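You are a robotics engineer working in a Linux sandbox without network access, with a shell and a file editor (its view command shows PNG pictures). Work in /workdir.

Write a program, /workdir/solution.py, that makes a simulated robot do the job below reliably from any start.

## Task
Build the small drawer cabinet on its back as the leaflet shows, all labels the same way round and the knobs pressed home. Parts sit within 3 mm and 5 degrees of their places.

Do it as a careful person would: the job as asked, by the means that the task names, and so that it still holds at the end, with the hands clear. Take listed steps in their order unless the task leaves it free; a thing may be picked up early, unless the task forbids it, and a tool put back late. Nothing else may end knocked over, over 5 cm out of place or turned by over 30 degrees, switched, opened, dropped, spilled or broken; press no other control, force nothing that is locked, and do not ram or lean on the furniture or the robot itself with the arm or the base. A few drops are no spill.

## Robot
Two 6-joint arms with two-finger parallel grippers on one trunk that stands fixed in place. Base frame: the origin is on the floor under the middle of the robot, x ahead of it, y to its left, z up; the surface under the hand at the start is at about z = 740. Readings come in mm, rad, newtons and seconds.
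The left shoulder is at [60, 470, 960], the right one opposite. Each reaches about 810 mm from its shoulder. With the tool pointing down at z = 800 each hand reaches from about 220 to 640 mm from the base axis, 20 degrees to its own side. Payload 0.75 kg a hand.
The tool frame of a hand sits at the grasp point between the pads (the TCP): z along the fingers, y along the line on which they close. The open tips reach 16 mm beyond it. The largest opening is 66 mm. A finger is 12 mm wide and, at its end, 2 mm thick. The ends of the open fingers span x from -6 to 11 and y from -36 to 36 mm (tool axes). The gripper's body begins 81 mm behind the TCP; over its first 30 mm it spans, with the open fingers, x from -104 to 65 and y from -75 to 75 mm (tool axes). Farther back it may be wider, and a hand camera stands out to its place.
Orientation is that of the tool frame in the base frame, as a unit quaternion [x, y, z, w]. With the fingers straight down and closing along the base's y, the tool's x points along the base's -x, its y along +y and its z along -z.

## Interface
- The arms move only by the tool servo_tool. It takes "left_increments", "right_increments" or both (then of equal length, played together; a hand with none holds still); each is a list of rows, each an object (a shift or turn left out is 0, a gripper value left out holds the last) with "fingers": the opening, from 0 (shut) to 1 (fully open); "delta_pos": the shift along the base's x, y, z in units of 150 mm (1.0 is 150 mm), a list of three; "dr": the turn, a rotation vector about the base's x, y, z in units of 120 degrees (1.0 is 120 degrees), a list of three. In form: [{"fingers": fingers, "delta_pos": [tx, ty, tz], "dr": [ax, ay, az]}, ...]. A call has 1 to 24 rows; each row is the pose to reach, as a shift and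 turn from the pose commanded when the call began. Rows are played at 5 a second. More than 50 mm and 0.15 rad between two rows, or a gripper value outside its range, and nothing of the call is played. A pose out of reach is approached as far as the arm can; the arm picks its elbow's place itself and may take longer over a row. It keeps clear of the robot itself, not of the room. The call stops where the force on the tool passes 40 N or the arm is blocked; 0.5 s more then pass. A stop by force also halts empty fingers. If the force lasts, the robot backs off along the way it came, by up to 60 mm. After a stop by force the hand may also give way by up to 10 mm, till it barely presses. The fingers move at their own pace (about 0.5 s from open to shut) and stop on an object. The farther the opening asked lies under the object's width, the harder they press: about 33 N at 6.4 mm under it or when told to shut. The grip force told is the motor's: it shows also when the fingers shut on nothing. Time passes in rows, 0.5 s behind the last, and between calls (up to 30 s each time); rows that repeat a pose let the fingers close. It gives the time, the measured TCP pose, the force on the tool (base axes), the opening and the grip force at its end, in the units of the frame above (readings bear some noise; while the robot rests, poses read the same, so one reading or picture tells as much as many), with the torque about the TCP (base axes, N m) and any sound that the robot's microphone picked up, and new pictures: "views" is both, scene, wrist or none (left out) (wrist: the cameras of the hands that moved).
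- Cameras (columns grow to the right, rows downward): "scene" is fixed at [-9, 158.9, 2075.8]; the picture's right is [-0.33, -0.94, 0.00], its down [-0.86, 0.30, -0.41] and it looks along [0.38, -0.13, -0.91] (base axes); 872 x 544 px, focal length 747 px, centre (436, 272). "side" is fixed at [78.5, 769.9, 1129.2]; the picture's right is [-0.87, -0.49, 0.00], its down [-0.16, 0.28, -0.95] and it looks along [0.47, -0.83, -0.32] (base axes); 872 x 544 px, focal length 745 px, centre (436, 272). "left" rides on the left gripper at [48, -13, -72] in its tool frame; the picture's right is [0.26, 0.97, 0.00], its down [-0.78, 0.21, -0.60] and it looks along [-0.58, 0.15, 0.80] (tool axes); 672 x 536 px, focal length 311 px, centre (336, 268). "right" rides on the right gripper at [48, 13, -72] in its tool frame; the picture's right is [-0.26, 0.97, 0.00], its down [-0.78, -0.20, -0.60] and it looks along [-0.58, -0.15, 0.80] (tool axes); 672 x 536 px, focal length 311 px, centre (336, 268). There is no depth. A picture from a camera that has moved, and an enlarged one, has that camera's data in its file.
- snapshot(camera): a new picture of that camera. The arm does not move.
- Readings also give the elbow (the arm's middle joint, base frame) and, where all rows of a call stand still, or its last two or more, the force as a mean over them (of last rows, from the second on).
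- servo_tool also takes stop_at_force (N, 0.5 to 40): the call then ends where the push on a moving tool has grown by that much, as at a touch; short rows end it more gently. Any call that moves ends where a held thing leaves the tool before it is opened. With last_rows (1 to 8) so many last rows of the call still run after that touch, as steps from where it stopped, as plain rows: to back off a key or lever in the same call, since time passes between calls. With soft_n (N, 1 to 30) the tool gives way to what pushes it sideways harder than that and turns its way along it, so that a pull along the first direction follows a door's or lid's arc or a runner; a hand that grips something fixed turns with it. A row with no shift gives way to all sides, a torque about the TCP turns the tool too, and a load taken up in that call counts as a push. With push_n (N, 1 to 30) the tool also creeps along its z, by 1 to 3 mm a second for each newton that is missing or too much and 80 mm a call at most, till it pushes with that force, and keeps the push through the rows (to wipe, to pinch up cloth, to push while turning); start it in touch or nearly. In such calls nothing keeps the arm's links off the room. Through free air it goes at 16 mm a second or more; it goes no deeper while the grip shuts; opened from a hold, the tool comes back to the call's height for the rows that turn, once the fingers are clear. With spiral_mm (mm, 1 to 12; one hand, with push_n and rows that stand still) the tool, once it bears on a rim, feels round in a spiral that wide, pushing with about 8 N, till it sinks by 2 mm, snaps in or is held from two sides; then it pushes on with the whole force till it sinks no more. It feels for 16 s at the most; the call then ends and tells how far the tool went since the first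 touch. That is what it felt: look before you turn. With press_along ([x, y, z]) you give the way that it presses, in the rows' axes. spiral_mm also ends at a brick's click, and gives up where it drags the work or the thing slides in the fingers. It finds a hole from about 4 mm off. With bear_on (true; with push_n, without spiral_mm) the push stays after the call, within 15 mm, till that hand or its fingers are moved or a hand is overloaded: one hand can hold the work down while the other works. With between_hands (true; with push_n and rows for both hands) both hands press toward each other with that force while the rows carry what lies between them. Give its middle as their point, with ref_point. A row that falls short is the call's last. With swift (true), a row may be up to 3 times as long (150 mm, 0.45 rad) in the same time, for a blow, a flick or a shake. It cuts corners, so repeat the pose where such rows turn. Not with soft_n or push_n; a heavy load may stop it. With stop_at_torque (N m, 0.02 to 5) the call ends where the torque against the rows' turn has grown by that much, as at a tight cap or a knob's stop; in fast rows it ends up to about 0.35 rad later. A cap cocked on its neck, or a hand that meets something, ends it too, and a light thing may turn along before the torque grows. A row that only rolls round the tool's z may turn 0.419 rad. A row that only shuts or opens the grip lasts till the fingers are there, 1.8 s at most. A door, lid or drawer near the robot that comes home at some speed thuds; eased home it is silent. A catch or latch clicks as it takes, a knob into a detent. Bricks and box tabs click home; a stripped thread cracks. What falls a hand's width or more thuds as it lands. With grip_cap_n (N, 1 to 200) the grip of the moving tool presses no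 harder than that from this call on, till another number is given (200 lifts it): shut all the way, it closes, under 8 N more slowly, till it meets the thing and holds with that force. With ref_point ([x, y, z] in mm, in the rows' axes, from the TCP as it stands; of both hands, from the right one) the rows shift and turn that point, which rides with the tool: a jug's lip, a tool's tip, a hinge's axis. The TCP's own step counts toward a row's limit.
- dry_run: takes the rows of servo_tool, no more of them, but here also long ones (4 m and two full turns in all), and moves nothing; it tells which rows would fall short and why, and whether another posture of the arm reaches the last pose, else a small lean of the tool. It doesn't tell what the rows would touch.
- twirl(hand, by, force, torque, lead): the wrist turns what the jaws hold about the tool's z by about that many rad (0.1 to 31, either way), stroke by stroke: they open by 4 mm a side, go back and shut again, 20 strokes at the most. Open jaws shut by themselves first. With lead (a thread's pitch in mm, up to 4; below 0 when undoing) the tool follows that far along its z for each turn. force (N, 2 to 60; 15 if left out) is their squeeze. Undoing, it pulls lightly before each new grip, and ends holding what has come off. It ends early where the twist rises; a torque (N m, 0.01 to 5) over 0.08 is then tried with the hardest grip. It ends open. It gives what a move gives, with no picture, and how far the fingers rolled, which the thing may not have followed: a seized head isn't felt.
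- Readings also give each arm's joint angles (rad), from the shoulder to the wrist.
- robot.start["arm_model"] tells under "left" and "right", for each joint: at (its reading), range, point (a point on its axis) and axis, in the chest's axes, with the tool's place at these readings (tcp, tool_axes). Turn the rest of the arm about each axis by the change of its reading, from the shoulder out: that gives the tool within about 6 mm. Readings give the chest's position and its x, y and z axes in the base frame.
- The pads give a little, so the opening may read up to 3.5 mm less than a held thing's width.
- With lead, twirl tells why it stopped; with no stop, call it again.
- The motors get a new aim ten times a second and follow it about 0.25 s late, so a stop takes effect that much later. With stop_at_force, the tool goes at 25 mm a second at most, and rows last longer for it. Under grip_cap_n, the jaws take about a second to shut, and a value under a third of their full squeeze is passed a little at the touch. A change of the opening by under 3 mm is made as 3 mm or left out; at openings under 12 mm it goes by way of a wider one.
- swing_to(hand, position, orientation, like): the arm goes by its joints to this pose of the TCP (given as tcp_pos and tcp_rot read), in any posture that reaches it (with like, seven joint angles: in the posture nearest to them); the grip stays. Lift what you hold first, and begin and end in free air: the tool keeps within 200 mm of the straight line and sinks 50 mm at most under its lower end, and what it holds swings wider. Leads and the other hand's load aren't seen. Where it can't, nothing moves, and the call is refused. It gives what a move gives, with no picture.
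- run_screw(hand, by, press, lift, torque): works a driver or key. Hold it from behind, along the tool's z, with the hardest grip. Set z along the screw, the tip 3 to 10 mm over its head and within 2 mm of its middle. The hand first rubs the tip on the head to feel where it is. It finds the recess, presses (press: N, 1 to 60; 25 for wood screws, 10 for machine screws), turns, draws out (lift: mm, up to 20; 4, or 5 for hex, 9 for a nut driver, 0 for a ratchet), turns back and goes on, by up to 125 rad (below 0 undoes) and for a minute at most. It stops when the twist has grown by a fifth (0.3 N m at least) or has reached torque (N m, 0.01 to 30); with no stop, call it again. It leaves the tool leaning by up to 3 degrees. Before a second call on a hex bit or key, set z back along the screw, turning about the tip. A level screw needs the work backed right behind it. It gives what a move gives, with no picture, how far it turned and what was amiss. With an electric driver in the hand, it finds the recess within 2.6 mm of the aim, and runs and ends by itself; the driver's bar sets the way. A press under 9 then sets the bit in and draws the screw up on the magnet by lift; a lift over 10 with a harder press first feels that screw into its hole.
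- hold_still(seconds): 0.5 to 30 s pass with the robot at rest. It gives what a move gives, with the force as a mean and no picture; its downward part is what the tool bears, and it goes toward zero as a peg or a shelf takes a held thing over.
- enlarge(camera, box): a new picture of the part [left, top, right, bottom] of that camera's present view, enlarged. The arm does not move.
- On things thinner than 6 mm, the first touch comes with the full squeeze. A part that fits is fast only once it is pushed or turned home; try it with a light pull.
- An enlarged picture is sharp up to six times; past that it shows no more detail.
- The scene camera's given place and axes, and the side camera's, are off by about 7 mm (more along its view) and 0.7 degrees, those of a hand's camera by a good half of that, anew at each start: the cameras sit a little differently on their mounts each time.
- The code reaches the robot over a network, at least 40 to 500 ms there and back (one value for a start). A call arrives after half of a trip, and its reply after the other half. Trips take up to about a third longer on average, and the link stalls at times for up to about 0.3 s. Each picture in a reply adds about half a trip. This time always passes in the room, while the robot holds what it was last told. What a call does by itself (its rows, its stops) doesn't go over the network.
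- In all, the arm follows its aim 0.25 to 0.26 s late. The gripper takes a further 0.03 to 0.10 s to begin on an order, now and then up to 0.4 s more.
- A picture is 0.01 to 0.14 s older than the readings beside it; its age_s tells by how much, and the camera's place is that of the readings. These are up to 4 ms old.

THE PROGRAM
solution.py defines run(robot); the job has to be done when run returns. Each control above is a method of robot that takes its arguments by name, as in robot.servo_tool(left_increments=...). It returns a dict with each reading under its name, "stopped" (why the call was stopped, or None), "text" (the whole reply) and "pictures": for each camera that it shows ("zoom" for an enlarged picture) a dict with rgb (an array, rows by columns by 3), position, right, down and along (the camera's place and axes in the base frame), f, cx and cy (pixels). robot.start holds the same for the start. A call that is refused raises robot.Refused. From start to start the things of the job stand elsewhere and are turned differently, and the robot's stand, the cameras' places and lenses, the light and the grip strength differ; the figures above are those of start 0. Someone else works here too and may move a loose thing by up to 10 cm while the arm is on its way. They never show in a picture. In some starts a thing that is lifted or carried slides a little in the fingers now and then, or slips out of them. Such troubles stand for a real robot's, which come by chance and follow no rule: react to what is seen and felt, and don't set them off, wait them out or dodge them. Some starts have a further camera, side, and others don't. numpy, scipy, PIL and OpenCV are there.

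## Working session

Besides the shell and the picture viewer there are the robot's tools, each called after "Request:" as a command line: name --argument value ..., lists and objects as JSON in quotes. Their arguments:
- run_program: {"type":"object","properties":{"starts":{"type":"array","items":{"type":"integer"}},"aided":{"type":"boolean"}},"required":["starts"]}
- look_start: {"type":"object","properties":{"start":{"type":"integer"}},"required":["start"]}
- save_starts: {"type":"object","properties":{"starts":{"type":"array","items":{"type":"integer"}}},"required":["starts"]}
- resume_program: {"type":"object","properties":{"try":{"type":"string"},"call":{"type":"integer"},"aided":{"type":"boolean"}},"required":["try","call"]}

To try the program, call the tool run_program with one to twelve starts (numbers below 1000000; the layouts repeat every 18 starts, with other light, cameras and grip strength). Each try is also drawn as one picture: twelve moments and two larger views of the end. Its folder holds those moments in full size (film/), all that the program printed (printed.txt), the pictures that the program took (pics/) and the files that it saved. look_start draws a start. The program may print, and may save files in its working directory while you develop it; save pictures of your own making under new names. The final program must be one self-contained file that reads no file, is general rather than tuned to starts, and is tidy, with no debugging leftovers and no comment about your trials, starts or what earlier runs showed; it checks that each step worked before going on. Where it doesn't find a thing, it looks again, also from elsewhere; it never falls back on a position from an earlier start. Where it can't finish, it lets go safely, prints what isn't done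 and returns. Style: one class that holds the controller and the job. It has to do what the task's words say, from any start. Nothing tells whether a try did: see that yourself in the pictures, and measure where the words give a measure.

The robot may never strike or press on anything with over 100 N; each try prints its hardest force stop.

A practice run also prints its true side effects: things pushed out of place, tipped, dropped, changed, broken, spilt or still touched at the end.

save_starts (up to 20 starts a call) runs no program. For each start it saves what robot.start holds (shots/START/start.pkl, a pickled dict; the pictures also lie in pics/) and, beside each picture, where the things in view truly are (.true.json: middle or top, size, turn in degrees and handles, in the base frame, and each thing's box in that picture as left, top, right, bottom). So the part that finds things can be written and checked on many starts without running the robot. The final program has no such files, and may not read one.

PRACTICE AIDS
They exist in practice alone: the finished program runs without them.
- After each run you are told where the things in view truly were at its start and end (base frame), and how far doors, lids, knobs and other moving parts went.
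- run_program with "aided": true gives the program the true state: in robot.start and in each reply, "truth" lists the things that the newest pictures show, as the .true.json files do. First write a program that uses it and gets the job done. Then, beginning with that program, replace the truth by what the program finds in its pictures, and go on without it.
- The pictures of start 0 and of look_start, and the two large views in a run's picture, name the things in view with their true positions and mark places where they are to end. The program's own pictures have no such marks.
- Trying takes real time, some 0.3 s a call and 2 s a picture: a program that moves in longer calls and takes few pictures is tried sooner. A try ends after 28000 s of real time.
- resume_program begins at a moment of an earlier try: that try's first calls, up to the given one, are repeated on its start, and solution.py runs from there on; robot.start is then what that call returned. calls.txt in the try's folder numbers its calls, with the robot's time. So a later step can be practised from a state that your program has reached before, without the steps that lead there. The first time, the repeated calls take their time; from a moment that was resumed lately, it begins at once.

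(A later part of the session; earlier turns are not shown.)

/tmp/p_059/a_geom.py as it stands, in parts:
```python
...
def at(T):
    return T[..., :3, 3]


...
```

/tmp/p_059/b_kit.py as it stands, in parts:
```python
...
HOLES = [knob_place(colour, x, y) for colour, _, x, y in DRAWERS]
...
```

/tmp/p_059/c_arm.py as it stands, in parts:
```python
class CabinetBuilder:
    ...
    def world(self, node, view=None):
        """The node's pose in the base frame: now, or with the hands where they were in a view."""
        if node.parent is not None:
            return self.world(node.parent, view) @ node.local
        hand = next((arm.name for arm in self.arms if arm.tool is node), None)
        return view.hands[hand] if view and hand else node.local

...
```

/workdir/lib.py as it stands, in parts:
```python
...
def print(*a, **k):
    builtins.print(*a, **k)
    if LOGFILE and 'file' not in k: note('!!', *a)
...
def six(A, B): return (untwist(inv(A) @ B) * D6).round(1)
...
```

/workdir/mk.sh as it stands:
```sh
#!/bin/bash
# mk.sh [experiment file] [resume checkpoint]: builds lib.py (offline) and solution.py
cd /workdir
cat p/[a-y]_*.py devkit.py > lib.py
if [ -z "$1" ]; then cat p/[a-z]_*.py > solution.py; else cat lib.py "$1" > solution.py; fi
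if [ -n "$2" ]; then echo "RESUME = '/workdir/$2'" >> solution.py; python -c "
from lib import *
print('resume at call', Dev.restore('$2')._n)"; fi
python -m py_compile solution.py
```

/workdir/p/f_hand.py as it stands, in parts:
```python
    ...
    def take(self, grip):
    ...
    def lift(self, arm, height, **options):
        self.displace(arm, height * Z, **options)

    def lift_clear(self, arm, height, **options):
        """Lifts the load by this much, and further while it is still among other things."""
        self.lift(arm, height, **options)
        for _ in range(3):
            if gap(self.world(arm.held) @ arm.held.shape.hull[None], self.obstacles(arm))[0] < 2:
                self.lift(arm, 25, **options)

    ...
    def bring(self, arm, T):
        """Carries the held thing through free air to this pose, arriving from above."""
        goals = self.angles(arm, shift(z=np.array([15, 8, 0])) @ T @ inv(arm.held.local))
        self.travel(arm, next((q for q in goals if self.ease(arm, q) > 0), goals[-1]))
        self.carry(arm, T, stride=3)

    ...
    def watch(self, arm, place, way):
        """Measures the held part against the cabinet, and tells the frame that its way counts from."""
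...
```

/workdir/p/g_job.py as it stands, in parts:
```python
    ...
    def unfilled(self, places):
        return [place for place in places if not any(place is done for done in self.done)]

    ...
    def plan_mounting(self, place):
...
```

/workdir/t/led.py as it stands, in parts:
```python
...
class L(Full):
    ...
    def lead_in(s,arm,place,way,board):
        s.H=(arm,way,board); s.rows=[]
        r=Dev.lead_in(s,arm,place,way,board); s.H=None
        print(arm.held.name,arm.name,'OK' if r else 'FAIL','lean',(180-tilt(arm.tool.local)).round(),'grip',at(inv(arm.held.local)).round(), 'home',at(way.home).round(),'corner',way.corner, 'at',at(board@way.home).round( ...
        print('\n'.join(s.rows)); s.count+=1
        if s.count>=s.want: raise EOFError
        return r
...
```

```bash
cd /workdir && cat > t/leadstat.py <<'EOF'
import re,glob,sys,collections
S=collections.defaultdict(lambda:[0,0]); F=collections.defaultdict(list)
for f in sorted(sum((glob.glob('/workdir/runs/'+p+'/log.txt') for p in sys.argv[1:]),[])):
    name=None
    for l in open(f):
        m=re.search(r'\] take (.*?) (left|right).*lean (\d+)',l)
        if m: name=m.group(1).split()[-1]; lean=m.group(3); arm=m.group(2)
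        m=re.search(r'\[(\d+) .*(lead_in|latch_in) (True|False)',l)
        if m:
            S[name][0]+=1
            if m.group(3)=='False': S[name][1]+=1; F[name].append(f"{f.split('/')[-2].replace('start','')}@{m.group(1)}/{arm[0]}{lean}")
for k,v in S.items(): print(k,v,*F[k])
EOF
python t/leadstat.py '046*' '048*' '051*' '059*'; python t/led.py 059_start24 660 4; python t/led.py 059_start35 604 3
```

```text
side [56, 15] 046_16@116/l25 046_16@135/l25 046_16@154/l25 046_16@172/l25 046_16@190/l25 046_16@209/l25 046_16@231/l25 046_16@251/l25 046_32@153/l0 051_30@161/l0 059_24@122/l10 059_44@172/l0 059_44@191/l0 059_44@209/l0 059_44@226/l0
panel [91, 13] 046_11@173/l30 046_32@202/l30 046_32@224/l30 046_7@196/l20 046_7@217/l20 048_18@207/l20 048_25@292/l1 048_27@176/l20 051_19@292/l20 051_28@203/l45 051_28@299/l10 051_28@322/l10 059_24@235/l20
upright [19, 0]
drawer [96, 1] 046_7@781/r10
knob [99, 13] 046_7@836/r15 046_7@931/r0 046_7@953/r0 048_25@614/r30 048_27@573/r15 048_29@698/r30 051_28@773/r15 059_24@660/r15 059_24@680/r15 059_24@700/r15 059_33@569/r15 059_35@604/r15 059_35@625/r15
knob right FAIL lean 12.0 grip [ 2. -0. 29.] home [-47.   0.  94.] corner [0.  3.5 0. ] at [365.  64. 836.]
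  651 aim [  0.   -1.8  11.  -25.    0.    0. ] is [ -1.1  -1.6   7.2 -25.    0.3  -0.1] err [0.3 2.3 0.4] tilt 24 board [363.0, 18.0] 78.0
  652 aim [  0.   -1.8  11.  -25.    0.   -0. ] is [  0.9  -1.7  14.3 -25.   -0.2  -0. ] err [-0.3  1.9  0.4] tilt 24 board [363.0, 18.0] 78.0
  653 aim [  0.   -1.8  11.  -25.    0.    0. ] is [ -0.3  -2.   11.9 -25.1  -0.2   0.2] err [0.  1.8 0.8] tilt 24 board [363.0, 18.0] 78.0
  654 aim [ -0.   -1.8   3.5 -25.   -0.   -0. ] is [  0.6  -3.1   3.4 -25.3  -0.1   0.1] err [-0.5  2.   0.3] tilt 24 board [363.0, 18.0] 78.0
  655 aim [ -1.3   0.8   0.2 -24.4   0.4  -0. ] is [  0.1  -2.3   2.1 -25.1   0.    0.2] err [-0.4  2.   0.5] tilt 24 board [363.0, 18.0] 78.0
  656 aim [ -1.5   9.6  -1.8 -23.7   0.4   0.3] is [ -0.1  -2.    2.1 -24.9   0.2  -0.2] err [-0.3  1.8  0.6] tilt 24 board [363.0, 18.0] 78.0
  657 aim [-0.9  5.7  0.2 -9.3  0.3  0.2] is [-0.1 -1.1  3.2 -9.7 -0.2  0. ] err [-0.2  2.   0.3] tilt 8 board [363.0, 18.0] 78.0
  658 aim [-0.9  5.7  0.2 -9.3  0.3  0.2] is [ 0.4 -0.4  5.1 -9.5 -0.4 -0.1] err [0.3 1.7 0.5] tilt 8 board [363.0, 18.0] 78.0
  659 aim [-0.9  5.7  0.2 -9.3  0.3  0.2] is [ 0.8  1.5  6.6 -9.6 -0.5  0. ] err [-0.2  2.1 -0. ] tilt 8 board [363.0, 18.0] 78.0
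  660 aim [-1.1 -0.1 -0.4 -0.   0.3  0. ] is [ 0.9  1.4  5.4 -0.3 -0.3  0.4] err [-0.3  2.   0.6] tilt 2 board [363.0, 18.0] 78.0
knob right FAIL lean 14.0 grip [ 1. -0. 28.] home [-47.   0.  94.] corner [0.  3.5 0. ] at [367.  65. 836.]
  673 aim [  0.   -1.8  11.  -25.    0.   -0. ] is [  1.3  -2.2  11.  -24.7  -0.6  -0. ] err [ 0.7 -0.2 -0.4] tilt 25 board [363.0, 18.0] 78.0
  674 aim [  0.   -1.8  11.  -25.    0.   -0. ] is [ -0.4  -2.6  11.8 -25.   -0.   -0.1] err [ 0.6 -0.8 -0.1] tilt 25 board [363.0, 18.0] 78.0
  675 aim [ -0.   -1.8   3.5 -25.   -0.   -0. ] is [ -0.5  -1.7   4.1 -24.9   0.    0.1] err [ 1.  -0.3 -0.5] tilt 25 board [363.0, 18.0] 78.0
  676 aim [ -1.4   0.8   0.1 -24.4   0.4  -0.1] is [ -0.6  -0.7   2.8 -24.7   0.1  -0.1] err [ 0.6 -0.3 -0.2] tilt 25 board [363.0, 18.0] 78.0
  677 aim [ -1.6   9.4  -2.  -23.7   0.4   0.3] is [ -1.4  -0.    2.5 -24.3   0.3  -0.2] err [ 0.1 -0.5  0.1] tilt 25 board [363.0, 18.0] 78.0
  678 aim [ -1.6   9.4  -2.  -23.7   0.4   0.3] is [ -1.3   0.3   2.5 -24.2   0.4  -0.4] err [ 0.8 -0.3  0.1] tilt 25 board [363.0, 18.0] 78.0
  679 aim [-1.1  5.7  0.1 -9.3  0.3  0.2] is [-0.4  1.   4.3 -9.4  0.  -0.3] err [ 0.9  0.4 -0.7] tilt 9 board [363.0, 18.0] 78.0
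  680 aim [-1.2  0.1 -0.4  0.   0.4  0. ] is [ 1.3  1.5  6.7 -0.  -0.3  0.3] err [ 0.2  0.1 -0.7] tilt 1 board [363.0, 18.0] 78.0
knob right FAIL lean 14.0 grip [ 2. -1. 28.] home [-47.   0.  94.] corner [0.  3.5 0. ] at [365.  65. 836.]
  693 aim [  0.   -1.8  11.  -25.    0.   -0. ] is [  0.   -1.6   7.7 -25.1  -0.2   0.1] err [ 0.1  0.4 -0.1] tilt 25 board [363.0, 18.0] 78.0
  694 aim [  0.   -1.8  11.  -25.   -0.    0. ] is [ -0.3  -1.3   8.1 -25.   -0.1   0.1] err [0.4 0.2 0.5] tilt 25 board [363.0, 18.0] 78.0
  695 aim [ -0.   -1.8   3.5 -25.    0.   -0. ] is [  2.   -1.    9.5 -24.9  -0.6   0.1] err [-0.   0.8  0.2] tilt 25 board [363.0, 18.0] 78.0
  696 aim [ -1.4   0.7   0.1 -24.4   0.4  -0.1] is [  0.9   0.5   6.  -24.5  -0.1  -0.6] err [0.6 0.2 0.6] tilt 25 board [363.0, 18.0] 78.0
  697 aim [ -1.6   9.3  -1.9 -23.7   0.4   0.3] is [  1.3   0.7   5.5 -24.5  -0.2  -0.3] err [0.2 0.1 0.1] tilt 26 board [363.0, 18.0] 78.0
  698 aim [-1.1  5.6  0.2 -9.3  0.3  0.2] is [ 1.1  3.4  7.6 -9.7 -0.3  0.3] err [ 0.4  0.6 -0. ] tilt 11 board [363.0, 18.0] 78.0
  699 aim [-1.1  5.6  0.2 -9.3  0.3  0.2] is [ 1.6  3.9 10.  -9.5 -0.5  0.3] err [-0.1  0.2 -0.4] tilt 11 board [363.0, 18.0] 78.0
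  700 aim [-1.2  0.  -0.4  0.   0.4  0. ] is [-0.1 -0.6  5.6 -0.4  0.   0.2] err [-0.2  1.2 -0.7] tilt 2 board [363.0, 18.0] 78.0
Setback: something is in the right hand's way.
knob right FAIL lean 15.0 grip [ 0. -1. 30.] home [-47.   0.  94.] corner [0.  3.5 0. ] at [353.  47. 835.]
  597 aim [  0.   -1.8  11.  -25.   -0.    0. ] is [ -0.6  -3.2  10.2 -24.9  -0.    0. ] err [-1.2  0.7  0.5] tilt 25 board [348.0, 2.0] -99.0
  598 aim [  0.   -1.8  11.  -25.   -0.    0. ] is [ -0.6  -2.2  10.8 -25.3   0.1  -0. ] err [-0.6  0.9 -0.1] tilt 25 board [348.0, 2.0] -99.0
  599 aim [  0.   -1.8   3.5 -25.    0.   -0. ] is [ -0.1  -1.4   4.7 -25.1  -0.1  -0.2] err [-0.3  0.6 -0. ] tilt 25 board [348.0, 2.0] -99.0
  600 aim [ -1.4   0.5   0.4 -24.4   0.4  -0.1] is [ -0.9  -1.5   2.4 -24.9   0.2  -0.1] err [-0.4  0.3  0.3] tilt 25 board [348.0, 2.0] -99.0
  601 aim [ -1.5   8.5  -1.5 -23.8   0.4   0.1] is [ -1.   -1.3   2.3 -24.7   0.3  -0.3] err [-0.7  1.1  0.4] tilt 25 board [348.0, 2.0] -99.0
  602 aim [ -1.5   8.5  -1.5 -23.8   0.4   0.1] is [ -1.2  -1.3   2.3 -24.6   0.4  -0.4] err [-0.6  1.1  0.4] tilt 25 board [348.0, 2.0] -99.0
  603 aim [-1.   5.1  0.4 -9.4  0.3  0.1] is [-0.   1.1  6.7 -9.8 -0.1 -0.2] err [-0.8  0.1 -0.1] tilt 10 board [348.0, 2.0] -99.0
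  604 aim [-1.3 -0.  -0.3 -0.   0.4  0. ] is [ 0.5  2.4  6.5 -0.1 -0.3  0.2] err [-0.9 -0.  -0.5] tilt 1 board [348.0, 2.0] -99.0
knob right FAIL lean 14.0 grip [ 1.  0. 29.] home [-47.   0.  94.] corner [0.  3.5 0. ] at [354.  46. 836.]
  617 aim [ -0.   -1.8  11.  -25.   -0.    0. ] is [ -0.1  -3.3  11.8 -24.9  -0.1  -0.2] err [-0.3  0.3  0.9] tilt 26 board [348.0, 2.0] -99.0
  618 aim [ -0.   -1.8  11.  -25.   -0.   -0. ] is [  0.2  -2.6  11.6 -24.9  -0.   -0.2] err [-0.6 -0.4  0.1] tilt 26 board [348.0, 2.0] -99.0
  619 aim [ -0.   -1.8   3.5 -25.    0.   -0. ] is [  0.9  -1.3   4.6 -25.1  -0.3   0.1] err [-0.8 -0.4  0.1] tilt 26 board [348.0, 2.0] -99.0
  620 aim [ -1.4   0.6   0.3 -24.4   0.4  -0.1] is [ -0.1  -0.8   2.3 -25.    0.    0.2] err [-0.3  0.1  0.3] tilt 26 board [348.0, 2.0] -99.0
  621 aim [ -1.5   8.7  -1.6 -23.7   0.3   0.1] is [  0.3  -1.9   2.  -24.7  -0.1  -0.1] err [-0.2  0.2  0.7] tilt 26 board [348.0, 2.0] -99.0
  622 aim [-0.9  5.3  0.3 -9.3  0.3  0.1] is [ 2.7  5.3  5.6 -9.7 -0.9  0.3] err [-0.1  0.8 -0. ] tilt 11 board [348.0, 2.0] -99.0
  623 aim [-0.9  5.3  0.3 -9.3  0.3  0.1] is [ 2.6  5.7  6.6 -9.5 -0.8  0.3] err [0.1 0.4 1. ] tilt 11 board [348.0, 2.0] -99.0
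  624 aim [-0.9  5.3  0.3 -9.3  0.3  0.1] is [ 3.   5.6  7.9 -9.5 -0.9  0.3] err [-0.3  0.5  0.7] tilt 11 board [348.0, 2.0] -99.0
  625 aim [-1.2  0.1 -0.3  0.   0.3  0. ] is [ 0.4  3.3  5.7 -0.5 -0.3  0.4] err [-0.3  0.3  0.3] tilt 2 board [348.0, 2.0] -99.0
knob right OK lean 15.0 grip [ 0. -1. 29.] home [-47.   0.  94.] corner [0.  3.5 0. ] at [353.  47. 835.]
  638 aim [  0.   -1.8  11.  -25.   -0.   -0. ] is [  0.5  -0.9  13.2 -25.3   0.    0.2] err [0.1 0.5 0.5] tilt 25 board [348.0, 2.0] -99.0
  639 aim [  0.   -1.8  11.  -25.   -0.   -0. ] is [ -0.9  -1.    9.4 -25.1   0.2   0.1] err [-0.8  0.7  0.2] tilt 25 board [348.0, 2.0] -99.0
  640 aim [  0.   -1.8  11.  -25.   -0.    0. ] is [ -0.   -1.7  13.4 -24.9   0.3   0.1] err [-0.3  0.9  0.3] tilt 25 board [348.0, 2.0] -99.0
  641 aim [ -0.   -1.8   3.5 -25.    0.   -0. ] is [  0.7  -2.8   3.5 -25.   -0.   -0.2] err [-0.3  0.2  0.1] tilt 25 board [348.0, 2.0] -99.0
  642 aim [ -1.4   0.5   0.4 -24.4   0.4  -0.1] is [  1.1  -2.8   2.9 -25.1  -0.2  -0.2] err [0.3 0.5 0.7] tilt 27 board [348.0, 2.0] -99.0
  643 aim [ -1.5   8.5  -1.5 -23.8   0.4   0.1] is [  1.1  -1.7   1.9 -24.6  -0.3  -0.4] err [-0.9  0.1  0.7] tilt 26 board [348.0, 2.0] -99.0
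  644 aim [-1.   5.1  0.4 -9.4  0.3  0.1] is [-0.3  0.2  2.8 -9.8 -0.2 -0.5] err [-0.1  0.1  0.8] tilt 10 board [348.0, 2.0] -99.0
  645 aim [-1.   5.1  0.4 -9.4  0.3  0.1] is [-0.   0.1  3.9 -9.6 -0.4 -0.6] err [-0.3  0.2  0.7] tilt 10 board [348.0, 2.0] -99.0
  646 aim [-1.2 -0.1 -0.3 -0.   0.4  0. ] is [-0.5 -0.6  1.3 -0.3 -0.1 -0. ] err [-0.   0.7  0.6] tilt 0 board [348.0, 2.0] -99.0
  647 aim [-1.  -0.  -2.9 -0.   0.3  0. ] is [-0.  -0.9  1.4 -0.1 -0.3 -0.1] err [-0.   0.1 -0.4] tilt 0 board [348.0, 2.0] -99.0Traceback (most recent call last):
  File "/workdir/t/led.py", line 28, in <module>
    try: d.build()
         ~~~~~~~^^
  File "/workdir/lib.py", line 2233, in build
    self.persist(self.mount_one, places)
    ~~~~~~~~~~~~^^^^^^^^^^^^^^^^^^^^^^^^
  File "/workdir/lib.py", line 2217, in persist
    self.recover(setbacks)
    ~~~~~~~~~~~~^^^^^^^^^^
  File "/workdir/lib.py", line 2371, in recover
    def recover(s, n): s.ck('RECOVER'); Dev.recover(s, n)
                                        ~~~~~~~~~~~^^^^^^
  File "/workdir/lib.py", line 2202, in recover
    self.locate_board()
    ~~~~~~~~~~~~~~~~~^^
  File "/workdir/lib.py", line 2042, in locate_board
    view = self.look(arm, points, elevations=(60, 75, 88), distances=(260, 320), share=0.6,
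                     cost=lambda qs, cameras: 0.3 * abs(qs - arm.q).sum(1) + self.random.random(len(qs)))
  File "/workdir/lib.py", line 879, in look
    return self.shoot(arm)
           ~~~~~~~~~~^^^^^
  File "/workdir/lib.py", line 837, in shoot
    picture = self.robot.snapshot(camera=arm.name)["pictures"][arm.name]
              ~~~~~~~~~~~~~~~~~~~^^^^^^^^^^^^^^^^^
  File "/workdir/lib.py", line 2263, in call
    try: r = getattr(s.r, name)(**kw)
             ~~~~~~~~~~~~~~~~~~^^^^^^
  File "/workdir/lib.py", line 2391, in call
    e = s.log.pop(0); assert e['name'] == name, (e['n'], e['name'], name)
                             ^^^^^^^^^^^^^^^^^
AssertionError: (722, 'servo_tool', 'snapshot')
```

```bash
cd /workdir && grep "CK 1[2-6]" runs/059_start24/log.txt runs/059_start35/log.txt; cat > x/e25.py <<'EOF'
def experiment(d):
    place = d.unfilled(HOLES)[0]; plan = d.plan_mounting(place); arm = plan.arm
    d.take(plan); d.lift_clear(arm, 60); thing = arm.held; way = place.ways[plan.way]; base = place.steps.copy()
    for scale in 2, 2, 1, 2, 3, 3, 1, 2, 3, 2, 3, 1:
        place.steps = base.copy(); place.steps[3:-1, 7] *= scale
        d.bring(arm, d.board.local @ way.poses[0])
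        board = d.watch(arm, place, way); d.lift(arm, 8, stride=3)
        try: ok = d.lead_in(arm, place, way, board)
        except Setback as e: print(scale, e); continue
        print(scale, ok, six(board @ way.home, d.world(thing))[:3])
        d.lift(arm, (at(board @ way.poses[0]) - at(d.world(thing)))[2], stride=4, free=False)
EOF
ls runs/059_start24/ | grep "ck_06"
```

```text
runs/059_start24/log.txt:[587 t=1481] CK 12 done
runs/059_start24/log.txt:[620 t=1555] CK 13 done
runs/059_start24/log.txt:[733 t=1805] CK 14 done
runs/059_start24/log.txt:[779 t=1898] CK 15 done
runs/059_start24/log.txt:[822 t=1992] CK 16 done
runs/059_start35/log.txt:[539 t=1396] CK 12 done
runs/059_start35/log.txt:[577 t=1480] CK 13 done
runs/059_start35/log.txt:[658 t=1668] CK 14 done
runs/059_start35/log.txt:[703 t=1761] CK 15 done
runs/059_start35/log.txt:[742 t=1849] CK 16 done
ck_0620.pkl
```

```bash
cd /workdir && ./mk.sh x/e25.py runs/059_start24/ck_0620.pkl
```

```text
resume at call 620
```

Request:
resume_program --try "059_start24" --call 620 --aided true

```text
start 24: the program ran to its end; ended at 2146 s after 254 calls; force stops 0; side effects: chest knob red is still touched; picture: runs/060_start24/film.png
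truly, at the start (base frame, mm): grooved back board middle [456.0, 1.0, 746.0], turned -3.0 degrees; housed side panel middle [488.0, 346.0, 796.0], turned 2.0 degrees; housed side panel middle [494.0, 202.0, 796.0], turned 2.0 degrees; slotted panel middle [492.0, 238.0, 792.0], turned 2.0 degrees; short upright middle [489.0, 310.0, 792.0], turned 2.0 degrees; plain panel middle [487.0, 382.0, 792.0], turned 2.0 degrees; plain panel middle [491.0, 274.0, 792.0], turned 2.0 degrees; plain panel middle [495.0, 166.0, 792.0], turned 2.0 degrees; red drawer box middle [636.0, -191.0, 784.0], turned -90.0 degrees; yellow drawer box middle [426.0, -181.0, 796.0], turned 34.0 degrees; green drawer box middle [443.0, -310.0, 796.0], turned -166.0 degrees; blue drawer box middle [546.0, -210.0, 796.0], turned 0.0 degrees; wide drawer box middle [579.0, -396.0, 796.0], turned -176.0 degrees; wooden knob middle [332.0, -195.0, 758.0], turned 90.0 degrees; wooden knob middle [332.0, -245.0, 758.0], turned 90.0 degrees; wooden knob middle [332.0, -295.0, 758.0], turned 90.0 degrees
truly, at the end (base frame, mm): grooved back board middle [360.0, 18.0, 746.0], turned 79.0 degrees; housed side panel middle [342.0, -76.0, 792.0], turned -11.0 degrees; housed side panel middle [379.0, 112.0, 792.0], turned 169.0 degrees; slotted panel middle [387.0, 13.0, 796.0], turned -101.0 degrees; short upright middle [387.0, 12.0, 796.0], turned -11.0 degrees; plain panel middle [281.0, 33.0, 796.0], turned -101.0 degrees; plain panel middle [334.0, 24.0, 796.0], turned 79.0 degrees; plain panel middle [440.0, 2.0, 796.0], turned -101.0 degrees; red drawer box middle [422.0, 53.0, 796.0], turned -101.0 degrees; yellow drawer box middle [404.0, -39.0, 796.0], turned -101.0 degrees; green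 drawer box middle [370.0, 63.0, 796.0], turned -101.0 degrees; blue drawer box middle [351.0, -28.0, 796.0], turned -101.0 degrees; wide drawer box middle [307.0, 29.0, 796.0], turned -101.0 degrees; wooden knob middle [370.0, 63.0, 863.0], turned 160.0 degrees; wooden knob middle [307.0, 29.0, 846.0], turned -160.0 degrees; wooden knob middle [332.0, -296.0, 758.0], turned 90.0 degrees
2 False [1.5 0.7 5. ]
2 True [-0.6 -0.4  1.3]
1 False [1.9 2.  6.6]
2 False [0.6 4.  6. ]
3 False [0.2 4.  5.9]
3 False [0.1 3.1 5.7]
1 True [1.3 0.1 1.2]
2 False [-0.2  2.4  5.6]
3 True [-0.4 -0.2  1.2]
2 True [0.4 0.3 1.3]
3 True [ 1.4 -0.4  1.6]
1 False [0.4 1.3 5.6]
done 13 of 17; calls 874 cpu 32
```

```bash
cd /workdir && cp runs/059_start24/ck_0620.pkl runs/060_start24/ && sed -e 's/^try: d.build()/exec(open(sys.argv[4]).read())\ntry: experiment(d)/' t/led.py > t/led2.py && python t/led2.py 060_start24 621 12 x/e25.py | cut -c1-130 | awk '!/aim \[ *-?0\. +-1.8 +11/'
```

```text
knob right FAIL lean 13.0 grip [ 1.  0. 30.] home [-47.   0.  94.] corner [0.  3.5 0. ] at [366.  65. 835.]
  640 aim [  0.   -1.8   3.5 -25.   -0.   -0. ] is [ -0.9  -2.    2.  -25.2   0.4   0.1] err [0.4 1.7 0.7] tilt 25 board [363.0, 1
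  641 aim [ -1.4   0.8   0.1 -24.4   0.4  -0.1] is [ -0.5  -2.    1.8 -25.1   0.1   0.1] err [0.1 1.7 0.9] tilt 26 board [363.0, 1
  642 aim [ -3.2  12.   -5.8 -22.9   0.8   0.2] is [ -0.9  -1.5   1.5 -24.1   0.3  -0.5] err [0.5 1.4 1.1] tilt 26 board [363.0, 1
  643 aim [-2.2  6.7 -2.4 -9.   0.7  0.2] is [-0.4 -0.   3.8 -9.5  0.1 -0.5] err [-0.4  1.8  0.8] tilt 10 board [363.0, 18.0] 78.0
  644 aim [-2.2  6.7 -2.4 -9.   0.7  0.2] is [ 0.5  2.6  6.3 -9.3 -0.1 -0.4] err [0.1 1.  0.3] tilt 10 board [363.0, 18.0] 78.0
  645 aim [-2.3  0.  -2.8  0.   0.7  0. ] is [ 1.4  0.7  5.  -0.7 -0.3  0.1] err [-0.4  1.7  1. ] tilt 3 board [363.0, 18.0] 78.0
2 False [1.5 0.7 5. ]
knob right OK lean 17.0 grip [-1.  0. 29.] home [-47.   0.  94.] corner [0.  3.5 0. ] at [367.  64. 835.]
  660 aim [ -0.   -1.8   3.5 -25.   -0.    0. ] is [  0.1  -1.9   4.  -24.9  -0.2   0.1] err [-1.7 -0.1 -0.4] tilt 25 board [363.0
  661 aim [ -1.5   0.5   0.1 -24.4   0.4  -0.1] is [ -0.9  -1.3   2.6 -24.6   0.   -0.1] err [-1.3  0.3 -0. ] tilt 25 board [363.0
  662 aim [ -3.5  11.2  -5.7 -23.    0.9   0.1] is [ -1.1  -0.9   2.5 -24.1   0.2  -0.6] err [-1.1 -0.   0.1] tilt 25 board [363.0
  663 aim [-2.5  6.2 -2.5 -9.1  0.7  0.1] is [-1.4  0.7  3.5 -9.4 -0.1 -0.7] err [-1.2  0.2  0.1] tilt 9 board [363.0, 18.0] 78.0
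  664 aim [-2.5  6.2 -2.5 -9.1  0.7  0.1] is [-1.1  0.9  4.4 -9.3 -0.  -0.8] err [-1.5  0.1  0.2] tilt 9 board [363.0, 18.0] 78.0
  665 aim [-2.5  6.2 -2.5 -9.1  0.7  0.1] is [-1.   1.   5.2 -9.3 -0.  -0.8] err [-1.5 -0.1  0.4] tilt 9 board [363.0, 18.0] 78.0
  666 aim [-2.6  0.  -2.9 -0.   0.7  0. ] is [-0.7 -0.3  1.4 -0.2 -0.  -0.1] err [-1.4  0.1 -0.4] tilt 2 board [363.0, 18.0] 78.0
  667 aim [-1.1  0.  -3.1 -0.   0.3  0. ] is [-0.6 -0.4  1.3 -0.2 -0.  -0.1] err [-1.5  0.1 -0.3] tilt 2 board [363.0, 18.0] 78.0
2 True [-0.6 -0.4  1.3]
knob right FAIL lean 17.0 grip [-1. -1. 28.] home [-47.   0.  94.] corner [0.  3.5 0. ] at [365.  63. 835.]
  681 aim [  0.   -1.8   3.5 -25.   -0.    0. ] is [  0.2  -1.4   2.5 -24.9  -0.2   0.2] err [-2.3  0.3  0.1] tilt 25 board [363.0
  682 aim [ -1.5   0.5   0.2 -24.4   0.4  -0.1] is [  0.1  -1.4   2.3 -24.9  -0.3   0.1] err [-2.2  0.3  0.3] tilt 25 board [363.0
  683 aim [ -1.6   8.9  -1.7 -23.7   0.4   0.2] is [ -0.2  -0.7   2.4 -24.7  -0.1  -0. ] err [-2.4  0.5  0.3] tilt 25 board [363.0
  684 aim [-1.1  5.3  0.2 -9.4  0.3  0.2] is [-0.2  0.7  3.7 -9.7 -0.3 -0.5] err [-1.9 -0.7 -0.1] tilt 10 board [362.0, 18.0] 78.0
  685 aim [-1.1  5.3  0.2 -9.4  0.3  0.2] is [ 1.9  2.   6.5 -0.4 -0.8 -0. ] err [-1.6 -0.  -0.5] tilt 2 board [362.0, 18.0] 78.0
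  686 aim [-1.1  5.3  0.2 -9.4  0.3  0.2] is [ 1.7  1.7 16.7 -0.7 -0.7 -0. ] err [-2.1 -1.   0.2] tilt 2 board [362.0, 18.0] 79.0
  687 aim [-1.3 -0.  -0.4 -0.   0.4  0. ] is [ 2.3  1.8 20.  -0.8 -0.9  0. ] err [-1.7 -0.7 -0.1] tilt 3 board [362.0, 18.0] 79.0
1 False [ 2.3  1.8 20.1]Traceback (most recent call last):
  File "/workdir/t/led2.py", line 29, in <module>
    try: experiment(d)
         ~~~~~~~~~~^^^
  File "<string>", line 6, in experiment
  File "/workdir/lib.py", line 1568, in bring
    self.carry(arm, T, stride=3)
    ~~~~~~~~~~^^^^^^^^^^^^^^^^^^
  File "/workdir/lib.py", line 1536, in carry
    return self.glide(arm, *(T @ inv(arm.held.local) for T in poses), **options)
           ~~~~~~~~~~^^^^^^^^^^^^^^^^^^^^^^^^^^^^^^^^^^^^^^^^^^^^^^^^^^^^^^^^^^^
  File "/workdir/lib.py", line 783, in glide
    reply = self.play(arm, path, limit=1.3 * max(stride, 2), **options)
  File "/workdir/lib.py", line 2302, in play
    q0=arm.q; r=CabinetBuilder.play(s, arm, path, *a, **k)
                ~~~~~~~~~~~~~~~~~~~^^^^^^^^^^^^^^^^^^^^^^^
  File "/workdir/lib.py", line 688, in play
    reply = self.read(self.robot.servo_tool(**{arm.name + "_increments": increments}, **options))
                      ~~~~~~~~~~~~~~~~~~~~~^^^^^^^^^^^^^^^^^^^^^^^^^^^^^^^^^^^^^^^^^^^^^^^^^^^^^
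  File "/workdir/lib.py", line 2265, in call
    try: r = getattr(s.r, name)(**kw)
             ~~~~~~~~~~~~~~~~~~^^^^^^
  File "/workdir/lib.py", line 2393, in call
    e = s.log.pop(0); assert e['name'] == name, (e['n'], e['name'], name)
                             ^^^^^^^^^^^^^^^^^
AssertionError: (690, 'snapshot', 'servo_tool')
```

```bash
cd /workdir && ls && wc -l p/*.py && cat mk.sh && ls runs | tail -20
```

```text
__pycache__
an1.py
an10.py
an11.py
an12.py
an13.py
an14.py
an15.py
an1b.py
an2.py
an3.py
an4.py
an5.py
an6.py
an7.py
an8.py
an9.py
dev0.py
devkit.py
kin0.py
lib.py
lib0.py
mk.sh
mont.py
p
pics
rows.pkl
runs
shots
solution.py
start0
t
tr.py
v
vis0.py
vis1.py
x
   138 p/a_geom.py
   354 p/b_kit.py
   316 p/c_arm.py
   240 p/d_see.py
   384 p/e_find.py
   375 p/f_hand.py
   438 p/g_job.py
     3 p/z_run.py
  2248 total
#!/bin/bash
# mk.sh [experiment file] [resume checkpoint]: builds lib.py (offline) and solution.py
cd /workdir
cat p/[a-y]_*.py devkit.py > lib.py
if [ -z "$1" ]; then cat p/[a-z]_*.py > solution.py; else cat lib.py "$1" > solution.py; fi
if [ -n "$2" ]; then echo "RESUME = '/workdir/$2'" >> solution.py; python -c "
from lib import *
print('resume at call', Dev.restore('$2')._n)"; fi
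python -m py_compile solution.py
051_start19
051_start20
051_start22
051_start26
051_start28
051_start30
052_start22
053_start22
054_start28
055_start28
056_start28
057_start28
058_start28
059_start21
059_start24
059_start33
059_start35
059_start44
059_start50
060_start24
```

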